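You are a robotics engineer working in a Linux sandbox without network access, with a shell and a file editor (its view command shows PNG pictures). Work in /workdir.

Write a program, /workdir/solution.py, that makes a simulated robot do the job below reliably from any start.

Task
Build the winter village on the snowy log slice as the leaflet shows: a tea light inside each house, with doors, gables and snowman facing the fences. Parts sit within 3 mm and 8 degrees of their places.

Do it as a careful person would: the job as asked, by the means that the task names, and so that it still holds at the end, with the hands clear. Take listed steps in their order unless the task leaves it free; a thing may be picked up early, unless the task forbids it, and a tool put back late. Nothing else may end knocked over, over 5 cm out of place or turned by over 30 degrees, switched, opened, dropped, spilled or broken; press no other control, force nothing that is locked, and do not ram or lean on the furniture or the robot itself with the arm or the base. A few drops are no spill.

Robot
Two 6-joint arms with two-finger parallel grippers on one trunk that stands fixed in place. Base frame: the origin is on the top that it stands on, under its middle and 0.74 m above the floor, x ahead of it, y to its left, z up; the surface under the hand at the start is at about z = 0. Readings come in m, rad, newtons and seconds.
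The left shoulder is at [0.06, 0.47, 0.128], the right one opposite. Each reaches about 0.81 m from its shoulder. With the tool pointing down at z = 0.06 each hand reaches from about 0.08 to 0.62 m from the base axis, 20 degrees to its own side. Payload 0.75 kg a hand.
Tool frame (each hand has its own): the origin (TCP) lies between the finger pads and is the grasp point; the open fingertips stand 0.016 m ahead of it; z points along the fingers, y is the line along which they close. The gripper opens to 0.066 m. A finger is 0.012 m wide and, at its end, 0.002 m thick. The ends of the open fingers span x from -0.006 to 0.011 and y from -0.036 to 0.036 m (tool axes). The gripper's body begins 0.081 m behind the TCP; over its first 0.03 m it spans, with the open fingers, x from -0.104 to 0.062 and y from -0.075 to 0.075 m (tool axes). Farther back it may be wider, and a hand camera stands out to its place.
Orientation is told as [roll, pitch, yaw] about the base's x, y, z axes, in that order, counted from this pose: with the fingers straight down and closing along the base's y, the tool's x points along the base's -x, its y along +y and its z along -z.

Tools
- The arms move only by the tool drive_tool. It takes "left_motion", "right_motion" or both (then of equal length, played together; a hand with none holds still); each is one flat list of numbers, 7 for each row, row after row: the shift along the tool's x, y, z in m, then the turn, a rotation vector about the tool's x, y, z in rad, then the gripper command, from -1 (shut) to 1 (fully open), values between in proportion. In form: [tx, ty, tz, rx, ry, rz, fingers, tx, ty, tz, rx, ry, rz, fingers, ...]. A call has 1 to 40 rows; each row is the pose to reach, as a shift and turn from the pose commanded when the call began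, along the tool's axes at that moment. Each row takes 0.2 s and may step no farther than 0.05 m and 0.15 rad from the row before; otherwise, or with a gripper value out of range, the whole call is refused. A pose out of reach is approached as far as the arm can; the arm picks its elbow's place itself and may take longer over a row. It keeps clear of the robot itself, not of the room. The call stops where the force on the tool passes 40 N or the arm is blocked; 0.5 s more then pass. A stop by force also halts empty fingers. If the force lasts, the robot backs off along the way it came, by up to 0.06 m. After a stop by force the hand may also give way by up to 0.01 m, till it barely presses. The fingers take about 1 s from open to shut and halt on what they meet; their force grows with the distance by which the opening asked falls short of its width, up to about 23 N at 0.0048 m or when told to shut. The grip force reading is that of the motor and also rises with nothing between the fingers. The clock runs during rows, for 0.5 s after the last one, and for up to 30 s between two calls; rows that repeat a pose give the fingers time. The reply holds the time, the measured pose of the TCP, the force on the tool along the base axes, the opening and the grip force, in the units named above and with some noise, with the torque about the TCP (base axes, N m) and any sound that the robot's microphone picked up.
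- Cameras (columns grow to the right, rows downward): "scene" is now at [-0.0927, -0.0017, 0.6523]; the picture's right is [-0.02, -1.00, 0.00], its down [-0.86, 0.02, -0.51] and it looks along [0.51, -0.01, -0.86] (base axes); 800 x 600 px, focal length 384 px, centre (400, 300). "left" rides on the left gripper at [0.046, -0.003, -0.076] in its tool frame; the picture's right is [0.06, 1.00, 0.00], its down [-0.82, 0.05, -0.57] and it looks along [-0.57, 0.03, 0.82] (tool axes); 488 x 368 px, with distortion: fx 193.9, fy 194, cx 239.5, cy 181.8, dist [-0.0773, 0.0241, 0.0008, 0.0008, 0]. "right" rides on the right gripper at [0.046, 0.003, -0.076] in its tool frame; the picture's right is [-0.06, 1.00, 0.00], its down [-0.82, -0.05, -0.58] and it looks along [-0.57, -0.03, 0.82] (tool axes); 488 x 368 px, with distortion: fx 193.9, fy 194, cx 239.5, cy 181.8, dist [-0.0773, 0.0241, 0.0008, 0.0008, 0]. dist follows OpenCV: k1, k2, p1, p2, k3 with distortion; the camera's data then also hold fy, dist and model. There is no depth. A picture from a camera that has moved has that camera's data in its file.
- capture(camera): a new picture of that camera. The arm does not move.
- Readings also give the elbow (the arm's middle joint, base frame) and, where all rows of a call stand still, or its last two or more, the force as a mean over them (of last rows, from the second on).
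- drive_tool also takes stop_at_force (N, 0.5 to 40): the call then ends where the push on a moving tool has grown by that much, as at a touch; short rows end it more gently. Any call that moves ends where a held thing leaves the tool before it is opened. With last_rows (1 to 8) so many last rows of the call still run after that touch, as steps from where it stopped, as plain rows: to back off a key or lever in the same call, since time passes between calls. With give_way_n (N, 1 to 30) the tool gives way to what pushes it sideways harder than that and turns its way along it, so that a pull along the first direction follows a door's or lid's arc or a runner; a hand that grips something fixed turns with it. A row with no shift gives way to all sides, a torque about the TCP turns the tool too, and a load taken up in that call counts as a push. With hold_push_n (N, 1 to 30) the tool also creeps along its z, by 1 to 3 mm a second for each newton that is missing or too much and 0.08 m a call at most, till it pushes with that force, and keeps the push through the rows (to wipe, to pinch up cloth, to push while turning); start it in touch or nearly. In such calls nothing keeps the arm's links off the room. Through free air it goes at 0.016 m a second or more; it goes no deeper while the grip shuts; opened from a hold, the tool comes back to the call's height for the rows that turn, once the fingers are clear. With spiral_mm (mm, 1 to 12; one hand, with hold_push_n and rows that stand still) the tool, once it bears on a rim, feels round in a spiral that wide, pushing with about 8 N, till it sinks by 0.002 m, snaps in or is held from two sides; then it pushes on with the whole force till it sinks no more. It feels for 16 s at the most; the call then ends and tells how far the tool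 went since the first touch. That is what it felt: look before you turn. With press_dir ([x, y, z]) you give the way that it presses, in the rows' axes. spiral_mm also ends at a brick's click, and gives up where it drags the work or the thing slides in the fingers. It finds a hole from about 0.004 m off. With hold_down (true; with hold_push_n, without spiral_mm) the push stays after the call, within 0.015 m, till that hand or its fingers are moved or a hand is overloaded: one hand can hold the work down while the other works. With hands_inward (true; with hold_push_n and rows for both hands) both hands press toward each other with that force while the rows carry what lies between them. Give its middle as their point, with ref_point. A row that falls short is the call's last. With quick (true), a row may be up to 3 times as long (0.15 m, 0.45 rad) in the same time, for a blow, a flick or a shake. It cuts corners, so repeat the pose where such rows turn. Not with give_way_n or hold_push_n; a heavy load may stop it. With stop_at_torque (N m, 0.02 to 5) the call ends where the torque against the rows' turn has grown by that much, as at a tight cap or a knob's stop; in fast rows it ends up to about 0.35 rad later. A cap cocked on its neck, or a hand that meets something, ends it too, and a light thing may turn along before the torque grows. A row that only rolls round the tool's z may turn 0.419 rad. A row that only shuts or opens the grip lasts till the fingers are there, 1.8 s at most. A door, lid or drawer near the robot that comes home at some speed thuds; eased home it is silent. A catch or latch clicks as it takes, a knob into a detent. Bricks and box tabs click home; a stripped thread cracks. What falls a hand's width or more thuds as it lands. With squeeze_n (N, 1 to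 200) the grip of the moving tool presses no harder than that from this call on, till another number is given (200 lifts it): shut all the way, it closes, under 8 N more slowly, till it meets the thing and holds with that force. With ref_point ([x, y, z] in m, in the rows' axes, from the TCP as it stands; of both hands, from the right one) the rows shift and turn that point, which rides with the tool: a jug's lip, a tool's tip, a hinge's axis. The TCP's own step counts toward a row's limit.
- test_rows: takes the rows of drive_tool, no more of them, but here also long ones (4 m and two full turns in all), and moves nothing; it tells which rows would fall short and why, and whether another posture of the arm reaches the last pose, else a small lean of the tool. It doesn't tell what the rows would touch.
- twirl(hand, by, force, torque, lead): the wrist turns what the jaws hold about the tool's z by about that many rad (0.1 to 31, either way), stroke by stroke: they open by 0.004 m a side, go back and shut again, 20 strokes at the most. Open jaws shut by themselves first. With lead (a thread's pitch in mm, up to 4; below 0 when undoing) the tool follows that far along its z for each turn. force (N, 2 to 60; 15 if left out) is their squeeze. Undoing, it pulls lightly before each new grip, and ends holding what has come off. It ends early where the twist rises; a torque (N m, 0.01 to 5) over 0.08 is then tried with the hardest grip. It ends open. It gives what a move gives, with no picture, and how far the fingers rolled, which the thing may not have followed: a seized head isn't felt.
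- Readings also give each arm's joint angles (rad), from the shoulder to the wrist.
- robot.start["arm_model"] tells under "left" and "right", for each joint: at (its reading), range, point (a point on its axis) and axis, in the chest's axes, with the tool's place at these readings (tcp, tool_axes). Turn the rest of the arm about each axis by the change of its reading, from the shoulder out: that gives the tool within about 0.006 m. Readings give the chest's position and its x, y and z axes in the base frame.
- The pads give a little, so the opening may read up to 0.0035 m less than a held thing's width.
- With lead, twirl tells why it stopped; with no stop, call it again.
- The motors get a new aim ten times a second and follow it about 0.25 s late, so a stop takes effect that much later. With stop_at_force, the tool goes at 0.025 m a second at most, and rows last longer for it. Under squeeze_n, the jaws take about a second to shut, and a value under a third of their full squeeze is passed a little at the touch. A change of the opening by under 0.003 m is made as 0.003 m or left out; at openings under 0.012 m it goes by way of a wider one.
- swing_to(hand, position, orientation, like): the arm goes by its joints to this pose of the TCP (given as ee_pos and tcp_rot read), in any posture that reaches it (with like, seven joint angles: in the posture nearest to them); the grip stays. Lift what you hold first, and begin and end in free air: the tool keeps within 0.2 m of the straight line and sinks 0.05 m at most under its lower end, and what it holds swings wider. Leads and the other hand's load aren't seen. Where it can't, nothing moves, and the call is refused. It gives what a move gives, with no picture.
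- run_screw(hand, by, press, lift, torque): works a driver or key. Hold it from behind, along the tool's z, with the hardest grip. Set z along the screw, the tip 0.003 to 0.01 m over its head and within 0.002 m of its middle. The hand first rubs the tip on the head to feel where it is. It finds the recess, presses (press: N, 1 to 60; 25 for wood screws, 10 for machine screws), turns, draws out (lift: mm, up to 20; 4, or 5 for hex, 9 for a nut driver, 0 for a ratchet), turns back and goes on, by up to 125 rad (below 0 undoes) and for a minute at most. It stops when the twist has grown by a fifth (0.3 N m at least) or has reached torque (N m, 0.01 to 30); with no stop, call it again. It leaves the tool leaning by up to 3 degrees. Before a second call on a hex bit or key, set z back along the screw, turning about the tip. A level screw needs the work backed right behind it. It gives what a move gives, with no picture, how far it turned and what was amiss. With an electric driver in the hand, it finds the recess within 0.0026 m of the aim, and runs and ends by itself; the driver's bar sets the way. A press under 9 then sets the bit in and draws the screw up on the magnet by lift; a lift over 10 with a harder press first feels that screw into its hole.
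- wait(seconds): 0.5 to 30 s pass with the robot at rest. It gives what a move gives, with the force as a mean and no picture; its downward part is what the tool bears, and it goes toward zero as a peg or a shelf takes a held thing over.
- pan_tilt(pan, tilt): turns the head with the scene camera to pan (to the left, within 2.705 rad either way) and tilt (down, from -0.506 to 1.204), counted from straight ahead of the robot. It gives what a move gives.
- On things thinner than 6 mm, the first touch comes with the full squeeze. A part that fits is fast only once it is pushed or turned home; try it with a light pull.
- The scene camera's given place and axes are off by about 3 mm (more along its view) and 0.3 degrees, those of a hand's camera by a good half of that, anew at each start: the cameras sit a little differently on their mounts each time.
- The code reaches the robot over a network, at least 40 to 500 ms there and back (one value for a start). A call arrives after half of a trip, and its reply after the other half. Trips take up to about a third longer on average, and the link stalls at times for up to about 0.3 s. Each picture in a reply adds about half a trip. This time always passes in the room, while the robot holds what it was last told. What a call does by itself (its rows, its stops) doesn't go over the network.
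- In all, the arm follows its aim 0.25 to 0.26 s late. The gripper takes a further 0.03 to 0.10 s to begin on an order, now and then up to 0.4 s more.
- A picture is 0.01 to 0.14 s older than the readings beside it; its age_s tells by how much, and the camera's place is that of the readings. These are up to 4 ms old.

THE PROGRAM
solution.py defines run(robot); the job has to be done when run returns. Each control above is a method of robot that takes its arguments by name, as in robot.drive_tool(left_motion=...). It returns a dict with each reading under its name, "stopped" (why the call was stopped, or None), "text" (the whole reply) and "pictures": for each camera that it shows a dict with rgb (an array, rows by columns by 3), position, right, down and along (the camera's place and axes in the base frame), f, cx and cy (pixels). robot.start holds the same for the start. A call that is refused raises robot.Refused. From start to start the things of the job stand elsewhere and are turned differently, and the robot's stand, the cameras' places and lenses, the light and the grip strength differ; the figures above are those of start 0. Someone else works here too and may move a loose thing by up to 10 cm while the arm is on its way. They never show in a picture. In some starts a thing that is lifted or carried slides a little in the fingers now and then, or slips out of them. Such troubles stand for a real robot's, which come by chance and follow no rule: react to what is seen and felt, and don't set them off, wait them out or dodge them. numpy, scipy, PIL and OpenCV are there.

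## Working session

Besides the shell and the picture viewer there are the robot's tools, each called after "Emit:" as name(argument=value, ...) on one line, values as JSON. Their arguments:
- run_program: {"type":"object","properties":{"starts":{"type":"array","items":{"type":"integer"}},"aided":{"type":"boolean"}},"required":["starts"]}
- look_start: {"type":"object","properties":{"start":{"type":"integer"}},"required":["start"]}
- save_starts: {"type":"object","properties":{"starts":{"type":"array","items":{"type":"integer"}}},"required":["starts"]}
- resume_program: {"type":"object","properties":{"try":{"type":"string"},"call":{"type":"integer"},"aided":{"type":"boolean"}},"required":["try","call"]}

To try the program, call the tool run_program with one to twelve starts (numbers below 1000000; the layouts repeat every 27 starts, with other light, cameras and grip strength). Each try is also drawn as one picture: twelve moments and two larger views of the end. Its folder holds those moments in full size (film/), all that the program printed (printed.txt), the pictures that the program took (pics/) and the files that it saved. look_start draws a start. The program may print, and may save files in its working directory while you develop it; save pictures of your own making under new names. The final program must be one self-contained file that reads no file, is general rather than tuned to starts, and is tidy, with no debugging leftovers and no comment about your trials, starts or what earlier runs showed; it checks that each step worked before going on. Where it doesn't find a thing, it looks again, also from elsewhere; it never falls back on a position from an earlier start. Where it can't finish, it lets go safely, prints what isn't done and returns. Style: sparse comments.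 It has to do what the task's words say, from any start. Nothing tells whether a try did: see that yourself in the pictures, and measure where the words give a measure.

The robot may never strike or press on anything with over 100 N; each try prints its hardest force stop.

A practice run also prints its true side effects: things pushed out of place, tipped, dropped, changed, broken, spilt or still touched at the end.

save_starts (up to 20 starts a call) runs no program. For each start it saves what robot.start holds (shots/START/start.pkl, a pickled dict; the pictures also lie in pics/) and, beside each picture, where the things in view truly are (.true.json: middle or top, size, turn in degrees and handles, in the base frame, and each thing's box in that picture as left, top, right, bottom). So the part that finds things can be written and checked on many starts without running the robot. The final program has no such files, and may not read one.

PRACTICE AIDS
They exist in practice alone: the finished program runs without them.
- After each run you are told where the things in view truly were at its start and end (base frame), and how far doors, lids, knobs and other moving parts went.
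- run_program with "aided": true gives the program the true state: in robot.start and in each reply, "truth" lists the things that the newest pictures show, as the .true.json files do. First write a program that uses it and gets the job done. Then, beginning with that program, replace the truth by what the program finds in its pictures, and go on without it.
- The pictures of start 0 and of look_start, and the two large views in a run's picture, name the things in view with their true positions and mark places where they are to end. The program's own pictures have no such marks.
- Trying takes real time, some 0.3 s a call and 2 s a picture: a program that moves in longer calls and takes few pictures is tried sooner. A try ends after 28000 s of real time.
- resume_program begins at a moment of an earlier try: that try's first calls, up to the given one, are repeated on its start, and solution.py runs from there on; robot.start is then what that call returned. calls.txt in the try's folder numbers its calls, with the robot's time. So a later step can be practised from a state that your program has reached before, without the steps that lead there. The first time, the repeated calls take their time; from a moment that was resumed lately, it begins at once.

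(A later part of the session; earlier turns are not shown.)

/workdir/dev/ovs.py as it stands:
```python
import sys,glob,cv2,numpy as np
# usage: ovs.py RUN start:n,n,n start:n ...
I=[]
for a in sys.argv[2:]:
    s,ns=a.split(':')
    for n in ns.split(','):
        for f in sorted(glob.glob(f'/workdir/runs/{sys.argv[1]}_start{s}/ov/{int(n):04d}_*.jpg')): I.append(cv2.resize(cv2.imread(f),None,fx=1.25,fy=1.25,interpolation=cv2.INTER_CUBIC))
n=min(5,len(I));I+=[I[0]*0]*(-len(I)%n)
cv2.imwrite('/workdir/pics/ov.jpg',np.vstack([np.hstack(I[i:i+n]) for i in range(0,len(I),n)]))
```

View /workdir/pics/ov.jpg

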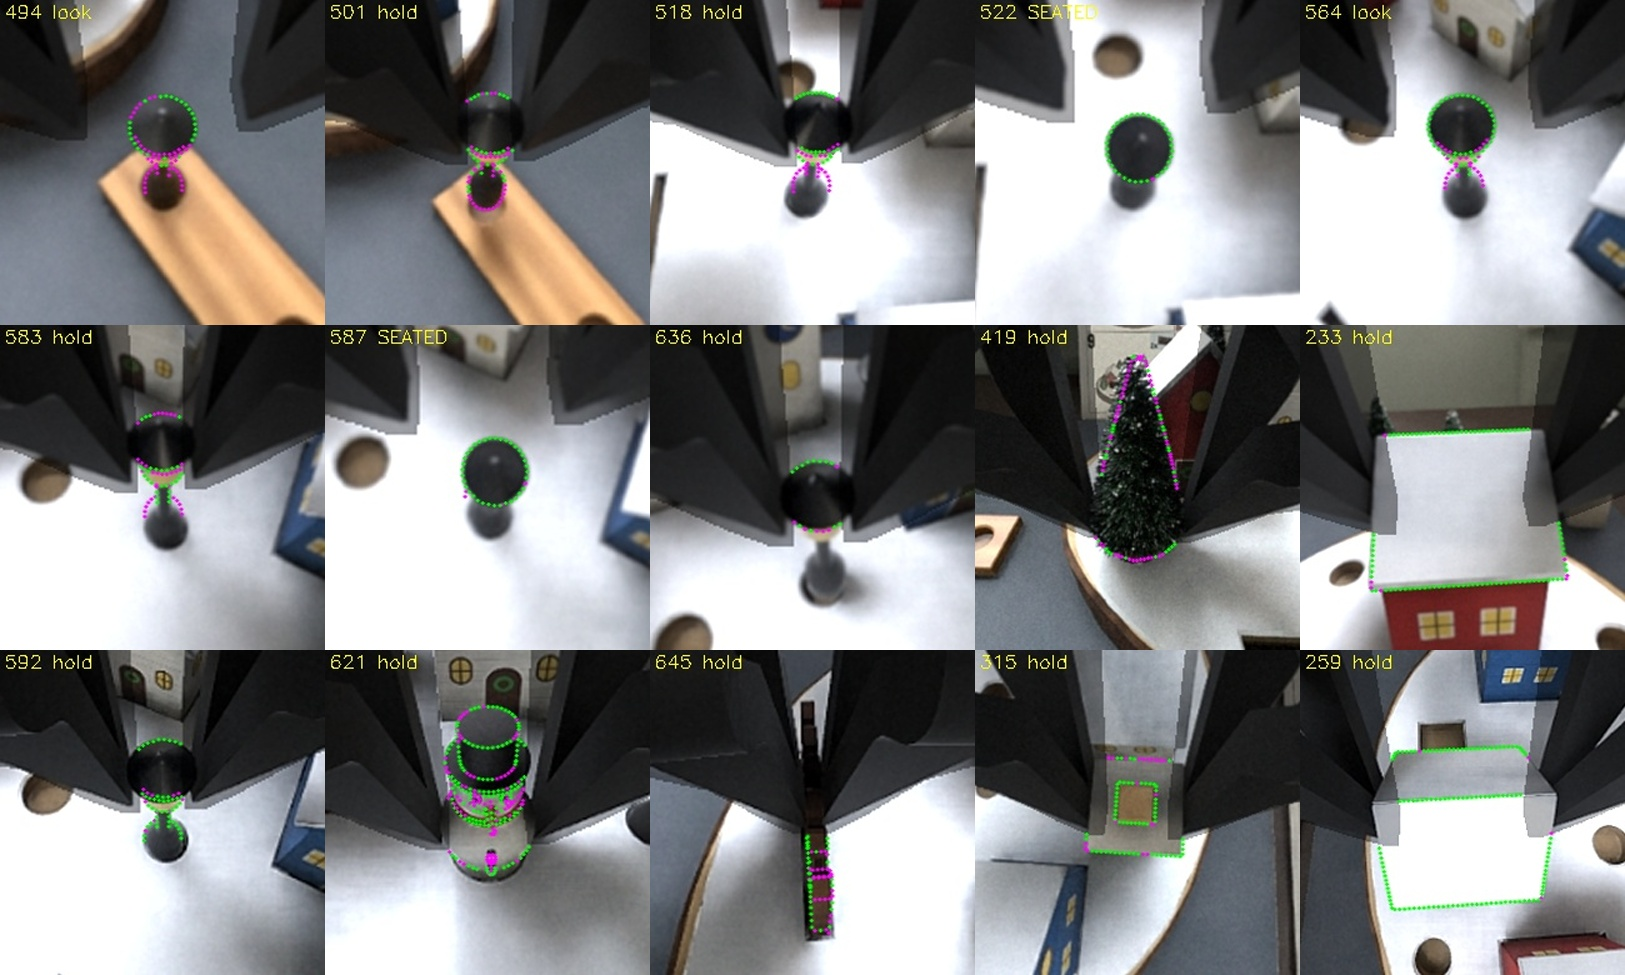

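```bash
cd /workdir; r(){ awk -v a=$2 -v b=$3 '{n=substr($1,2)+0} /^\[/{on=(n>=a&&n<=b)} on' runs/$1/log.txt | grep -vE "${4:-keep|^$}" | cut -c1-150; }; declare -f r > dev/r.sh; r 017_start1 376 416 'settle|keep|village'; echo; r 017_start0 509 545 'settle|keep|village'; echo; r 017_start1 713 713;  r 017_start2 610 610; python dev/ovs.py 017 1:386,399,413 0:132,135,173,176,510,518,523,532,540,585
```

```text
[377] look green fir [0.0 0.8 0.4 0.0 0.0 -0.5] 0.41 50.70
[380] grip green fir [-0.1 -0.1 0.3 -0.1 1.2 -0.1] 35.70 34
[382] hold green fir [0.1 -0.1 -0.4 -0.0 0.3 0.0] 0.31 [-0.8 -1.6 14.6 -7.1 34.3 0.7] 0.36 35.70
[382] PLAN 12 green fir 1.66 True left 36.70 50.70 <308.4 204.2 76.0 yaw -119.0 tilt 16.3> <292.9 113.4 72.4 yaw -0.0 tilt 16.6>
[384] hold green fir [0.4 0.2 -0.1 -0.1 1.1 -0.0] 0.40 [-1.1 0.4 1.4 0.4 5.7 0.8] 0.48 35.70
[388] hold green fir [-0.3 0.1 -0.2 -0.2 0.2 0.1] 0.35 [0.4 0.1 -0.4 0.2 12.3 -0.2] 0.41 35.70
[393] lower 2 2.27 0.28 1.10 False [292.0 112.7]
[394] lower 1 4.04 0.28 3.30 True [292.1 112.8]
[395] lower 11 4.04 1.38 3.70 False [294.3 113.0]
[396] lower 1 5.81 1.37 3.80 True [294.3 113.0]
[397] lower 11 5.81 2.27 5.60 True [294.1 112.3]
[399] hold green fir [-0.4 0.4 -0.3 0.5 0.3 -0.3] 0.37 [-1.1 0.5 -0.6 1.4 11.9 -0.2] 0.46 35.70
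[399] PECK green fir 0 [0.6 -0.3 -0.1 -0.6 0.3 -0.4] [292.3 112.3] 10 [2.0 0.1 7.7 0.1 -0.4 0.6]
[402] hold green fir [-0.8 0.4 -0.3 0.6 0.1 -0.3] 0.37 [-0.7 0.4 -1.3 1.2 12.0 0.1] 0.47 35.70
[407] lower 2 2.29 0.94 0.60 False [293.1 111.7]
[408] lower 1 4.08 1.44 2.20 False [293.1 111.8]
[409] lower 1 5.87 1.84 5.50 True [293.5 111.5]
[410] lower 11 5.87 2.84 6.40 True [296.1 112.2]
[411] lower 11 5.87 3.26 3.60 True [297.1 110.7]
[413] hold green fir [-0.1 -0.0 -0.1 0.4 0.0 -0.2] 0.25 [-13.6 -0.8 33.0 -11.2 56.6 -19.7] 0.48 35.30
[413] PECK green fir 1 [-0.2 0.1 0.0 -0.4 -0.5 0.8] [281.7 119.0] 10 [3.0 -4.7 -9.4 7.0 56.4 21.3]
Setback: a pose is out of reach

[510] look teal fir [-1.0 1.7 -1.5 1.2 -0.3 -0.5] 0.37 42.10
[512] look teal fir [1.8 -1.6 -1.5 2.5 0.9 -0.3] 0.49 46.00
[516] grip teal fir [-0.5 -0.0 -0.9 0.6 0.3 -0.3] 27.70 28
[518] hold teal fir [0.3 0.1 0.5 0.0 0.7 0.0] 0.38 [-0.4 0.0 2.4 0.5 2.7 0.8] 0.44 27.70
[518] PLAN 13 teal fir 2.87 True right 28.70 42.70 <389.2 -482.2 42.8 yaw -65.9 tilt 52.6> <277.6 -105.6 62.4 yaw 165.3 tilt 59.0>
[520] hold teal fir [0.6 0.1 0.3 -0.0 0.6 -0.2] 0.45 [1.4 -0.1 -0.7 0.6 4.5 1.1] 0.51 27.70
[523] hold teal fir [0.5 0.0 0.3 0.0 0.6 -0.0] 0.42 [1.3 -0.3 -0.5 0.7 4.5 1.3] 0.53 27.70
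[529] lower 1 9.85 9.31 1.30 False [283.0 -107.6]
[530] lower 1 11.36 9.52 3.60 True [282.9 -107.3]
[532] hold teal fir [-0.5 0.9 -0.1 0.3 0.1 0.6] 0.35 [1.5 0.6 -2.2 2.2 8.8 2.4] 0.55 27.20
[532] PECK teal fir 0 [0.7 -0.4 0.1 -0.2 -0.5 -0.9] [280.4 -107.4] 10 [2.2 0.1 2.6 0.1 -8.7 2.4]
[536] hold teal fir [0.1 0.4 0.1 0.2 -0.1 0.3] 0.23 [-1.0 0.3 2.6 1.1 7.1 0.5] 0.49 26.60
[538] lower 1 6.28 11.28 5.50 True [283.8 -109.0]
[540] hold teal fir [0.3 0.1 0.1 -0.1 0.1 -0.1] 0.22 [-11.4 0.3 23.6 -12.6 -17.7 -0.2] 0.52 25.10
[540] PECK teal fir 1 [-0.4 0.5 -0.1 -0.4 1.1 -2.7] [278.1 -104.1] 10 [-2.3 -7.2 -26.0 -5.8 18.0 -7.0]
[544] hold teal fir [-0.9 0.0 -0.2 0.1 -0.5 0.2] 0.28 [-5.2 0.0 14.1 1.3 32.7 6.7] 0.43 25.10
Setback: stopped in row 8 (right hand): the held thing left the tool; the commanded pose is now the measured one

[713] find village 0.56 <328.8 0.5 42.1 yaw 0.1 tilt 0.1>
[713] SEATED red roof [0.0 -0.0 1.0 0.8 -0.2 0.1] 0.62 [0.1 -0.0 0.8 0.6 -0.1 0.1] 0.62
[713] SEATED white roof [0.7 1.0 1.4 0.4 0.1 0.3] 0.63 [0.8 0.9 0.7 0.3 0.1 0.2] 0.61
[713] SEATED blue roof [0.4 0.8 0.9 0.1 0.2 -0.1] 0.67 [0.4 0.7 0.7 0.1 0.1 -0.1] 0.67
[713] SEATED spire [0.6 -0.2 0.4 0.0 0.8 -0.2] 0.64 [0.4 -0.1 0.3 -0.0 0.1 -0.4] 0.64
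[713] SEATED green fir [-0.1 -0.3 2.3 -0.2 -0.1 -0.0] 0.65 [0.1 -0.4 0.3 0.0 0.0 0.0] 0.62
[713] SEATED green fir [-0.1 -0.4 2.3 -0.2 -0.7 0.7] 0.69 [-0.0 -0.6 0.4 -0.0 -0.0 0.2] 0.68
[713] SEATED teal fir [-0.5 -0.6 -0.2 0.4 0.2 0.2] 0.73 [-0.4 -0.5 -0.1 0.0 0.0 0.0] 0.72
[713] SEATED lamp [-0.0 -0.2 -2.0 -0.3 -0.6 -0.0] 0.59 [-0.2 -0.2 -0.3 -0.1 -0.3 -0.0] 0.58
[713] SEATED snowman [0.0 -0.5 -1.5 -0.2 0.4 0.6] 0.49 [0.1 -0.5 -0.8 0.1 0.1 0.9] 0.49
[713] SEATED fence [0.5 0.4 0.3 1.6 -2.5 0.4] 0.39 [0.0 0.1 0.1 0.1 0.0 0.0] 0.39
[713] SEATED fence [1.1 -1.5 0.2 -1.0 -4.8 0.1] 0.40 [0.5 -0.9 -0.0 0.1 -0.5 -0.1] 0.37
[713] clutter 383
END calls 713 wall 1504 in calls 1453
[610] find village 0.55 <328.9 0.1 42.2 yaw -0.1 tilt 0.0>
[610] SEATED red roof [0.3 0.8 0.7 0.8 0.1 -0.3] 0.63 [0.3 0.7 0.6 0.5 0.1 -0.3] 0.63
[610] SEATED white roof [1.3 0.2 1.2 0.3 0.0 0.4] 0.63 [1.3 0.2 0.6 0.2 0.1 0.3] 0.63
[610] SEATED blue roof [0.3 -1.2 0.9 0.3 -0.6 -0.3] 0.62 [0.3 -1.2 0.7 0.0 -0.2 -0.4] 0.61
[610] SEATED spire [1.1 0.4 1.0 0.2 1.1 -0.5] 0.62 [0.9 0.4 0.7 -0.0 0.3 -0.6] 0.61
[610] SEATED green fir [0.1 0.4 2.9 0.1 -0.3 -0.1] 0.61 [0.2 -0.1 0.3 0.0 0.0 0.1] 0.59
[610] SEATED green fir [-0.3 -0.1 2.1 -0.1 -0.7 -0.2] 0.67 [-0.1 -0.4 0.4 0.1 -0.0 0.2] 0.69
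[610] SEATED teal fir [-0.2 -1.0 0.1 -0.4 0.7 -1.3] 0.69 [-0.1 -0.7 -0.0 -0.0 0.1 -0.1] 0.66
[610] SEATED lamp [-0.4 -0.5 -2.0 -0.2 -0.6 0.2] 0.59 [-0.5 -0.2 -0.4 -0.1 -0.4 -0.0] 0.55
[610] SEATED snowman [-0.4 -0.2 -1.5 -0.1 0.4 0.7] 0.48 [-0.3 -0.2 -0.8 0.0 0.0 1.1] 0.47
[610] SEATED fence [-0.1 0.5 0.1 1.5 -1.8 0.3] 0.36 [-0.4 0.1 0.1 0.1 -0.1 0.2] 0.35
[610] SEATED fence [0.8 -0.6 0.4 -0.8 -4.9 0.1] 0.39 [0.2 -0.4 0.1 0.0 -0.6 0.2] 0.38
[610] clutter 295
END calls 610 wall 1223 in calls 1178
```

View /workdir/pics/ov.jpg

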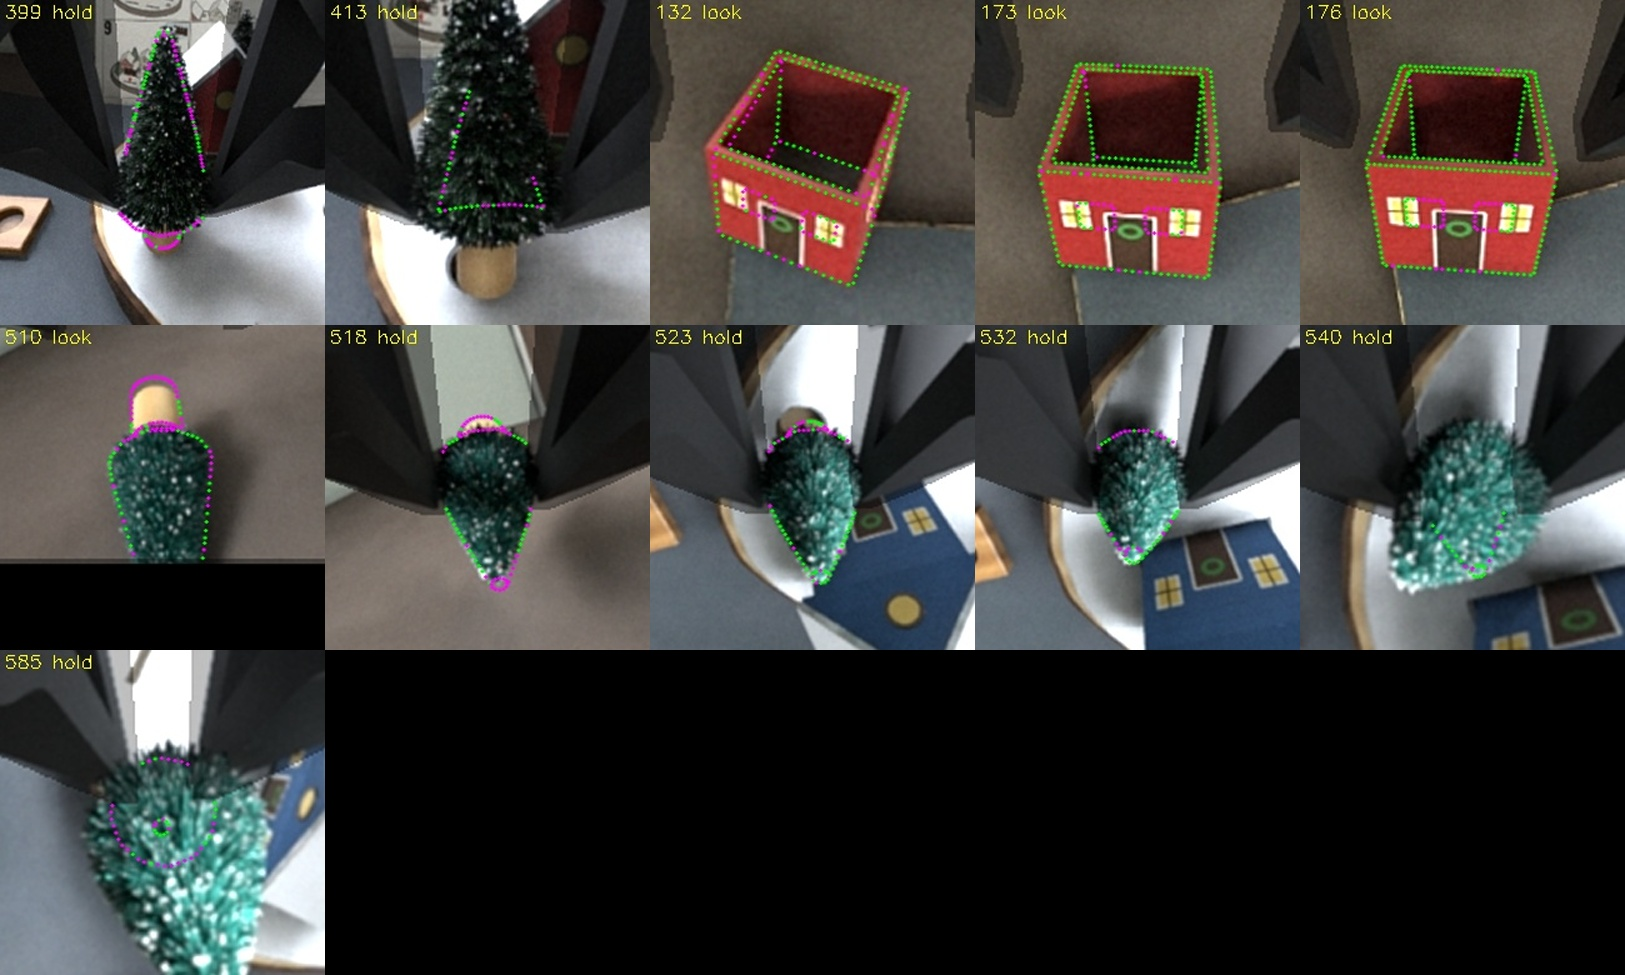

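```bash
cd /workdir && wc -l src/*.py && cat src/a_geom.py src/b_models.py
```

```text
  102 src/a_geom.py
  253 src/b_models.py
  368 src/c_vision.py
  210 src/d_arm.py
  106 src/e_space.py
  151 src/f_grasp.py
  137 src/g_scene.py
  348 src/h_job.py
 1675 total
"""Builds the winter village on the log slice. Lengths are in mm, angles in rad."""
import itertools
from collections import Counter
from contextlib import suppress
from functools import cached_property

import cv2
import numpy as np
from scipy.optimize import least_squares
from scipy.spatial import cKDTree
from scipy.spatial.transform import Rotation

DEG = np.pi / 180
X, Y, Z = np.eye(3)
RANDOM = np.random.default_rng(0)


# ---------------------------------------------------------------- rigid motions

def pose(R=np.eye(3), p=(0, 0, 0)):
    R, p = np.asarray(R, float), np.asarray(p, float)
    T = np.zeros(np.broadcast_shapes(R.shape[:-2], p.shape[:-1]) + (4, 4))
    T[..., :3, :3], T[..., :3, 3], T[..., 3, 3] = R, p, 1
    return T


def rot(v):
    v = np.asarray(v, float)
    return Rotation.from_rotvec(v.reshape(-1, 3)).as_matrix().reshape(v.shape + (3,))


def turn(axis, angle):
    return pose(rot(np.multiply.outer(angle, axis)))


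def shift(p):
    return pose(p=p)


def inv(T):
    R = np.swapaxes(T[..., :3, :3], -1, -2)
    return pose(R, -(R @ T[..., :3, 3:])[..., 0])


def apply(T, P):
    return P @ np.swapaxes(T[..., :3, :3], -1, -2) + T[..., None, :3, 3]


def point(T, p):
    return T[..., :3, :3] @ p + T[..., :3, 3]


def from_twist(v):
    return pose(rot(v[..., 3:]), v[..., :3])


def twist(T):
    return np.r_[T[:3, 3], Rotation.from_matrix(T[:3, :3]).as_rotvec()]


def rigid(T):
    """The same pose, rid of rounding errors."""
    return from_twist(twist(T))


def offset(A, B, at):
    """How a point of frame A has to shift, and the frame to turn, to get to B."""
    R = B[..., :3, :3] @ np.swapaxes(A[..., :3, :3], -1, -2)
    return np.concatenate([point(B, at) - point(A, at), Rotation.from_matrix(R).as_rotvec()], -1)


def norm(v):
    return np.linalg.norm(v, axis=-1)


def unit(v):
    return v / np.maximum(norm(v), 1e-9)[..., None]


def spread(*s):
    """Standard deviations of a twist: three in mm, three in degrees."""
    return np.r_[s[:3], np.multiply(s[3:], DEG)]


def tilt_of(T):
    return np.arccos(np.clip(T[..., 2, 2], -1, 1))


def yaw_of(T):
    return np.arctan2(T[..., 1, 0] - T[..., 0, 1], T[..., 0, 0] + T[..., 1, 1])


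def facing(direction):
    """The least turn that takes z to this direction."""
    return turn(unit(np.cross(Z, direction) + 1e-8 * X), np.arccos(np.clip(direction[2], -1, 1)))


def circle(n):
    a = np.arange(n) * 2 * np.pi / n
    return np.c_[np.cos(a), np.sin(a)]


# ---------------------------------------------------------------- shapes

(BOARD, TABLE, WHITE, CREAM, SNOW, RED, BLUE, YELLOW, BLACK, BARK, RUST, WOOD, HOLE, FIR, TEAL, GREEN, ORANGE, DARK,
 OTHER) = range(19)

# In log units: brightness, red over blue and green over both; their spreads; the slopes between them.
PALETTE = np.float32([
    [4.8, -.112, -.004, .28, .034, .014, -.06, -.012, 0], [4.7, .162, -.011, .42, .048, .015, -.05, -.02, 0],
    [5.45, .012, .003, .38, .044, .014, -.046, -.013, .07], [5.1, .092, .02, .42, .04, .014, -.054, -.007, .1],
    [5.8, .005, -.004, .26, .04, .015, -.05, -.018, 0], [4.35, .78, -.345, .42, .19, .046, -.155, .013, -.37],
    [4.5, -.55, -.012, .42, .19, .028, .06, .007, -.04], [5.1, .52, .125, .4, .15, .036, -.11, .014, .25],
    [4, 0, -.01, .32, .08, .02, 0, 0, 0], [4.2, .235, -.034, .32, .085, .018, .1, 0, -.03],
    [4.6, .49, -.036, .3, .075, .016, -.09, 0, .066], [5.05, .41, .023, .42, .13, .021, -.077, 0, .077],
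    [5.25, .31, .03, .38, .08, .015, .066, .01, .138], [4.2, -.039, .144, .42, .05, .056, 0, -.022, -.14],
    [4.3, -.33, .225, .5, .13, .03, -.1, -.025, -.457], [4.7, -.39, .3, .35, .1, .025, -.2, -.033, -.44],
    [5, .7, 0, .38, .2, .04, 0, 0, 0], [4, .22, .04, .3, .13, .08, 0, .04, -.2], [4.6, 0, 0, 1, .4, .2, 0, 0, 0]])
BOARD_RGB = np.array([100, 107, 115])
TELLING = np.float32([{YELLOW: 2.5, BLACK: .5}.get(material, 1) for material in range(len(PALETTE))])
SCATTER = np.arange(1, 301)[:, None] * [.7548777, .5698403] % 1
DIRECTIONS = (turn(Z, np.arange(140) * 2.399963) @ turn(Y, np.arccos(np.linspace(.993, -.993, 140))))[:, :3, 2]


def cast(quads, rays):
    """Depth and index of the nearest face on each ray from the origin."""
    normal = np.cross(quads[:, 2] - quads[:, 0], quads[:, 3] - quads[:, 1])
    offset = (normal * quads[:, 0]).sum(1)
    front = np.flatnonzero(offset < 0)
    if not len(front) or not len(rays):
        return np.full(len(rays), np.inf), np.zeros(len(rays), int)
    q, rays = quads[front], rays.astype(np.float32)
    sides = np.cross(q, np.roll(q, -1, 1)).astype(np.float32)
    near = rays @ (normal[front] / offset[front, None]).astype(np.float32).T
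    for k in range(4):
        near *= rays @ sides[:, k].T <= 0
    best = near.argmax(1)
    near = near[np.arange(len(rays)), best]
    return np.where(near > 0, 1 / np.maximum(near, 1e-9), np.inf), front[best]


class Mesh:
    """Quads with their material and, for painted marks, the material beneath."""

    def __init__(self, *groups, trust=1.):
        self.trust = trust
        faces = [f for g in groups for f in g]
        self.quads = np.array([f[0] for f in faces], float)
        self.material = np.array([f[1] for f in faces])
        self.beneath = np.array([f[2] for f in faces])
        self.corners = np.unique(self.quads.reshape(-1, 3).round(2), axis=0)
        self.centre = (self.corners.min(0) + self.corners.max(0)) / 2
        self.radius = norm(self.corners - self.centre).max()
        self.normal = unit(np.cross(self.quads[:, 2] - self.quads[:, 0], self.quads[:, 3] - self.quads[:, 1]))
        self.solid = self.quads[self.beneath < 0]

    @cached_property
    def edges(self):
        """Directed edges: their ends, their face, the face across them and whether they show face-on."""
        owner = {}
        for f, quad in enumerate(self.quads.round(2).tolist()):
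            for a, b in zip(quad, quad[1:] + quad[:1]):
                if a != b:
                    owner[tuple(a), tuple(b)] = f
        face = np.array(list(owner.values()))
        twin = np.array([owner.get((b, a), -1) for a, b in owner])
        crease = (self.normal[face] * self.normal[twin]).sum(1) < .7
        sharp = (twin < 0) | (face < twin) & (crease | (self.material[face] != self.material[twin]))
        return np.array(list(owner)), face, twin, sharp

    @cached_property
    def skin(self):
        """Points all over the surface, some 3 mm apart."""
        points = []
        for a, b, c, d in self.solid:
            u = np.linspace(0, 1, 2 + int(max(norm(b - a), norm(c - d)) / 2.5))[:, None, None]
            v = np.linspace(0, 1, 2 + int(max(norm(d - a), norm(c - b)) / 2.5))[:, None]
            points.append(((1 - v) * (a + u * (b - a)) + v * (d + u * (c - d))).reshape(-1, 3))
        return thinned(np.concatenate([self.corners] + points), 2)

    @cached_property
    def looks(self):
        """From each of the directions: evenly spread points that show, their materials and the area in view."""
        points, materials, areas = [], [], []
        for direction in DIRECTIONS:
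            eye = shift(self.centre + 900 * direction) @ facing(-direction)
            quads = apply(inv(eye), self.quads)
            flat_view = (quads[..., :2] / quads[..., 2:]).reshape(-1, 2)
            rays = level(flat_view.min(0) + SCATTER * np.ptp(flat_view, axis=0), 1)
            depth, face = cast(quads, rays)
            hit = np.resize(np.flatnonzero(depth < np.inf), 72)
            points.append(apply(eye, rays[hit] * depth[hit, None]))
            materials.append(self.material[face[hit]])
            areas.append((depth < np.inf).mean() * np.ptp(flat_view, axis=0).prod() * 900 ** 2)
        return np.float32(points), np.array(materials), np.array(areas)


def thinned(points, cell):
    return points[np.unique(np.floor(points / cell), axis=0, return_index=True)[1]]


def moved(faces, T):
    return [(apply(T, np.array(q, float)), m, b) for q, m, b in faces]


def around(faces, quarters):
    return [f for k in quarters for f in moved(faces, turn(Z, k * np.pi / 2))]


def skinned(rings, materials):
    """Faces between successive anticlockwise rings."""
    return [(np.array([a[i - 1], a[i], b[i], b[i - 1]]), m, -1)
            for a, b, m in zip(rings, rings[1:], materials) for i in range(len(a))]


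def flat(ring, material, beneath=-1):
    return [([ring[0], ring[i], ring[i + 1], ring[min(i + 2, len(ring) - 1)]], material, beneath)
            for i in range(1, len(ring) - 1, 2)]


def level(outline, z):
    return np.c_[outline, np.full(len(outline), z)]


SQUARE = np.array([[1., 1], [-1, 1], [-1, -1], [1, -1]])
ROUND = circle(20) * 1.008
OVAL = circle(12) * 1.02


def loft(outline, material, *profile):
    """A body whose outline is scaled along (size, height[, material from there on]) steps."""
    materials = list(itertools.accumulate(profile, lambda m, p: p[2] if len(p) > 2 else m, initial=material))[1:]
    rings = [level(outline * p[0], p[1]) for p in profile]
    faces = skinned(rings, materials)
    if (rings[0] != rings[-1]).any():
        faces += flat(rings[0][::-1], material) + flat(rings[-1], materials[-1])
    return faces


def block(material, x, y, z, top=None):
    outline = SQUARE * np.r_[np.diff(x), np.diff(y)] / 2 + [np.mean(x), np.mean(y)]
    return loft(outline, material, (1, z[0]), (1, z[1], material if top is None else top))


def upright(outline, x):
    """An anticlockwise (y, z) outline on the plane at x."""
    return np.c_[np.full(len(outline), x), outline]


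def plate(outline, half, material, face=None):
    rings = [upright(outline, -half), upright(outline, half)]
    face = material if face is None else face
    return skinned(rings, [material]) + flat(rings[0][::-1], face) + flat(rings[1], face)


def mark(outline, size, at, x, material, beneath):
    return flat(upright(outline * size + at, x + .05), material, beneath)


def ball(radius, height, angles):
    return [(radius * np.cos(a * DEG), height + radius * np.sin(a * DEG)) for a in angles]


def house_mesh(colour):
    def windows(y):
        return [f for s in (-y, y) for f in mark(OVAL if colour == CREAM else SQUARE, (5.2, 5.8), (s, 27.7), 24, YELLOW, colour)]
    return Mesh(loft(SQUARE, colour, (21, 0), (24, 0), (24, 46), (21, 46), (21, 0)), around(windows(9.6), (0, 1, 3)),
                around(windows(15.4) + mark(SQUARE, (6.5, 13), (0, 16), 24, DARK, colour), [2]))


def roof_mesh(colour):
    slab = plate(np.array([[27.8, 6], [29.3, 7.8], [0, 39.5], [0, 36.3]]), 25.5, WHITE)
    return Mesh(loft(SQUARE, WOOD, (20.4, 0), (20.4, 6)), plate(np.array([[-27.5, 6], [27.5, 6], [0, 36]]), 25, WHITE, colour),
                around(slab + mark(OVAL, (5, 5), (0, 17), 25, YELLOW, colour), (0, 2)))


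def fir_mesh(colour, radius, height):
    return Mesh(loft(ROUND, WOOD, (8, 0), (8, 17.5)),
                loft(OVAL, colour, (.7 * radius, 21), (radius, 25), (.6 * radius, .5 * height + 12), (1.5, height)), trust=.5)


def snowman_mesh():
    def ahead(faces, height, heading=0):
        return moved(faces, shift(height * Z) @ turn(Z, heading * DEG) @ turn(Y, -np.pi / 2))

    face = ahead(loft(circle(6), ORANGE, (1.5, 7.5), (.5, 15)), 41)
    for radius, height, heading in ((8.6, 43, -23), (8.6, 43, 23), (12.3, 25.4, 0), (12.3, 19.6, 0)):
        face += ahead(loft(circle(6), BLACK, *ball(1.2, radius, (-30, 10, 60))), height, heading)
    return Mesh(face, loft(ROUND, WHITE, (10, 0), *ball(12.7, 22.5, (-38, -12, 12, 36, 56)), (7.1, 34, RED), (8.8, 34.5),
                           (8.8, 36), (7, 36.6, WHITE), *ball(8.7, 42, (-12, 10)), (7.7, 46, BLACK), (9.3, 46.1),
                           (9.3, 47.5), (6.2, 47.6), (6.2, 57)))


def fence_mesh():
    picket = loft(SQUARE, RUST, ((2, 3), 11), ((2, 3), 30.5), ((2, .1), 34))
    picket = [(q, WOOD if np.cross(q[2] - q[0], q[3] - q[1])[2] > 1 else m, b) for q, m, b in picket]
    return Mesh(block(RUST, (-2, 2), (-28, 28), (0, 11)), *[moved(picket, shift(y * Y)) for y in range(-25, 26, 10)],
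                *[block(RUST, (-1.9, 1.9), (-22, 22), z) for z in ((14.5, 18), (25, 28))])


MESHES = {
    'tea light': Mesh(loft(ROUND, WHITE, (17.5, 0), (17.5, 18), (15.5, 20)),
                      loft(OVAL, YELLOW, (2, 22), (3.7, 26), (3.4, 30), (1, 36))),
    'red house': house_mesh(RED), 'white house': house_mesh(CREAM), 'blue house': house_mesh(BLUE),
    'red roof': roof_mesh(RED), 'white roof': roof_mesh(CREAM), 'blue roof': roof_mesh(BLUE),
    'tower': Mesh(loft(SQUARE, CREAM, (13, 0), (13, 84.5)), loft(SQUARE, WOOD, (5, 84.5), (5, 91)),
                  around(mark(OVAL, (7, 7), (0, 74), 13, BLUE, CREAM)
                         + mark(OVAL, (4.2, 7.5), (0, 50), 13, YELLOW, CREAM), range(4))),
    'spire': Mesh(loft(SQUARE, DARK, (14.5, 0), (14.5, 12, GREEN), (7, 21), (.8, 52)),
                  loft(OVAL, YELLOW, *ball(2.4, 54.5, (-70, -25, 25, 70)))),
    'green fir': fir_mesh(FIR, 18, 85), 'teal fir': fir_mesh(TEAL, 14.5, 62),
    'lamp': Mesh(loft(OVAL, BLACK, (6.9, 0), (6.9, 13), (2, 22), (2, 51), (5.5, 53, YELLOW), (7.5, 68, BLACK), (8.5, 68.1),
                      (.5, 75))),
    'snowman': snowman_mesh(), 'fence': fence_mesh(),
}

# The slice's frame is at the middle of its top; x points away from the fences.
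SLICE_SIZE, SLICE_HEIGHT, CHAMFER, BOARD_HEIGHT, RACK_HEIGHT = np.array([110, 155]), 30, 1.6, 12, 20
RECESSES = {
    'red': ((20, 88), SQUARE * 24.6), 'white': ((60, 12), SQUARE * 24.6), 'blue': ((18, -94), SQUARE * 24.6),
    'tower': ((68, -42), SQUARE * 13.5), 'back': ((76, 68), ROUND * 8.5), 'left': ((-36, 112), ROUND * 8.5),
    'right': ((-42, -108), ROUND * 8.5), 'lamp': ((-16, -30), ROUND * 7.5), 'snowman': ((-20, 22), ROUND * 10.5),
    'left slot': ((-72, 48), SQUARE * (2.55, 28.6)), 'right slot': ((-72, -48), SQUARE * (2.55, 28.6)),
}
SNOW_LINE = circle(36) * SLICE_SIZE * (.97 + .022 * circle(36)[:, :1])
SLICE = Mesh(loft(circle(36) * SLICE_SIZE + [2, 0], BARK, (1, -SLICE_HEIGHT), (1, -CHAMFER, WOOD)),
             flat(level(SNOW_LINE, 0), SNOW, WOOD), trust=.03)
HOLES = Mesh(*[flat(level(outline + at, .05 - CHAMFER), HOLE, SNOW) for at, outline in RECESSES.values()])

# The board's frame is on the table, under the middle of the slice's place.
BOARD_X, BOARD_Y = (-170, 150), (-400, 400)
RACKS = (((-132, -108), (-383, -217)), ((-28, 8), (-288, -188)), ((-38, -2), (187, 223)), ((-28, 8), (257, 293)))
BOARD_MESH = Mesh(block(WOOD, BOARD_X, BOARD_Y, (0, BOARD_HEIGHT), BOARD), *[block(WOOD, *r, (BOARD_HEIGHT, RACK_HEIGHT)) for r in RACKS], trust=.5)

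LEAFLET = Mesh(moved(block(WHITE, (0, 3), (-215, 215), (0, 304)), shift([173, 0, 0]) @ turn(Y, 24 * DEG)), trust=0)
TABLE_MESH = Mesh(block(TABLE, (-430, 350), (-640, 630), (-5, 0)), trust=0)
ARM_BASES = Mesh(*[moved(loft(OVAL, OTHER, (104, 0), (104, 22), (80, 23), (80, 95), (60, 100), (60, 200)), shift([60, y, 0]))
                   for y in (-470, 470)], loft(OVAL, OTHER, (48, 0), (48, 20), (26, 25), (26, 300)))

# The hand, in the tool's frame; PAD is the middle of the finger pads.
FINGER = Mesh(skinned([np.array([[x1, y1, z], [x0, y1, z], [x0, 0, z], [x1, 0, z]]) for z, x0, x1, y1 in (
    (-81, -25, 21, 24), (-56, -33, 31, 24), (-40, -28, 22, 23), (-20, -18, 14, 17), (0, -9, 11, 9), (16.5, -2, 8, 2))],
    [OTHER] * 5))
HAND = Mesh(block(OTHER, (-38, 25), (-75, 75), (-110, -81)), block(OTHER, (30, 62), (-22, 22), (-110, -70)),
            block(OTHER, (-115, -30), (-27, 27), (-145, -95)), block(OTHER, (-38, 38), (-38, 38), (-230, -110)))
FINGER_POINTS = np.r_[thinned(FINGER.skin[FINGER.skin[:, 2] > -10], 4), thinned(FINGER.skin, 9), FINGER.corners]
HAND_POINTS = np.r_[thinned(HAND.skin, 18), HAND.corners]
PAD, OPEN = np.array([3, 0, 10.5]), 66


def both(finger, width):
    one = finger + np.multiply.outer(width, Y / 2)[..., None, :]
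    return np.concatenate([one, one * [1, -1, 1]], np.ndim(width))
```

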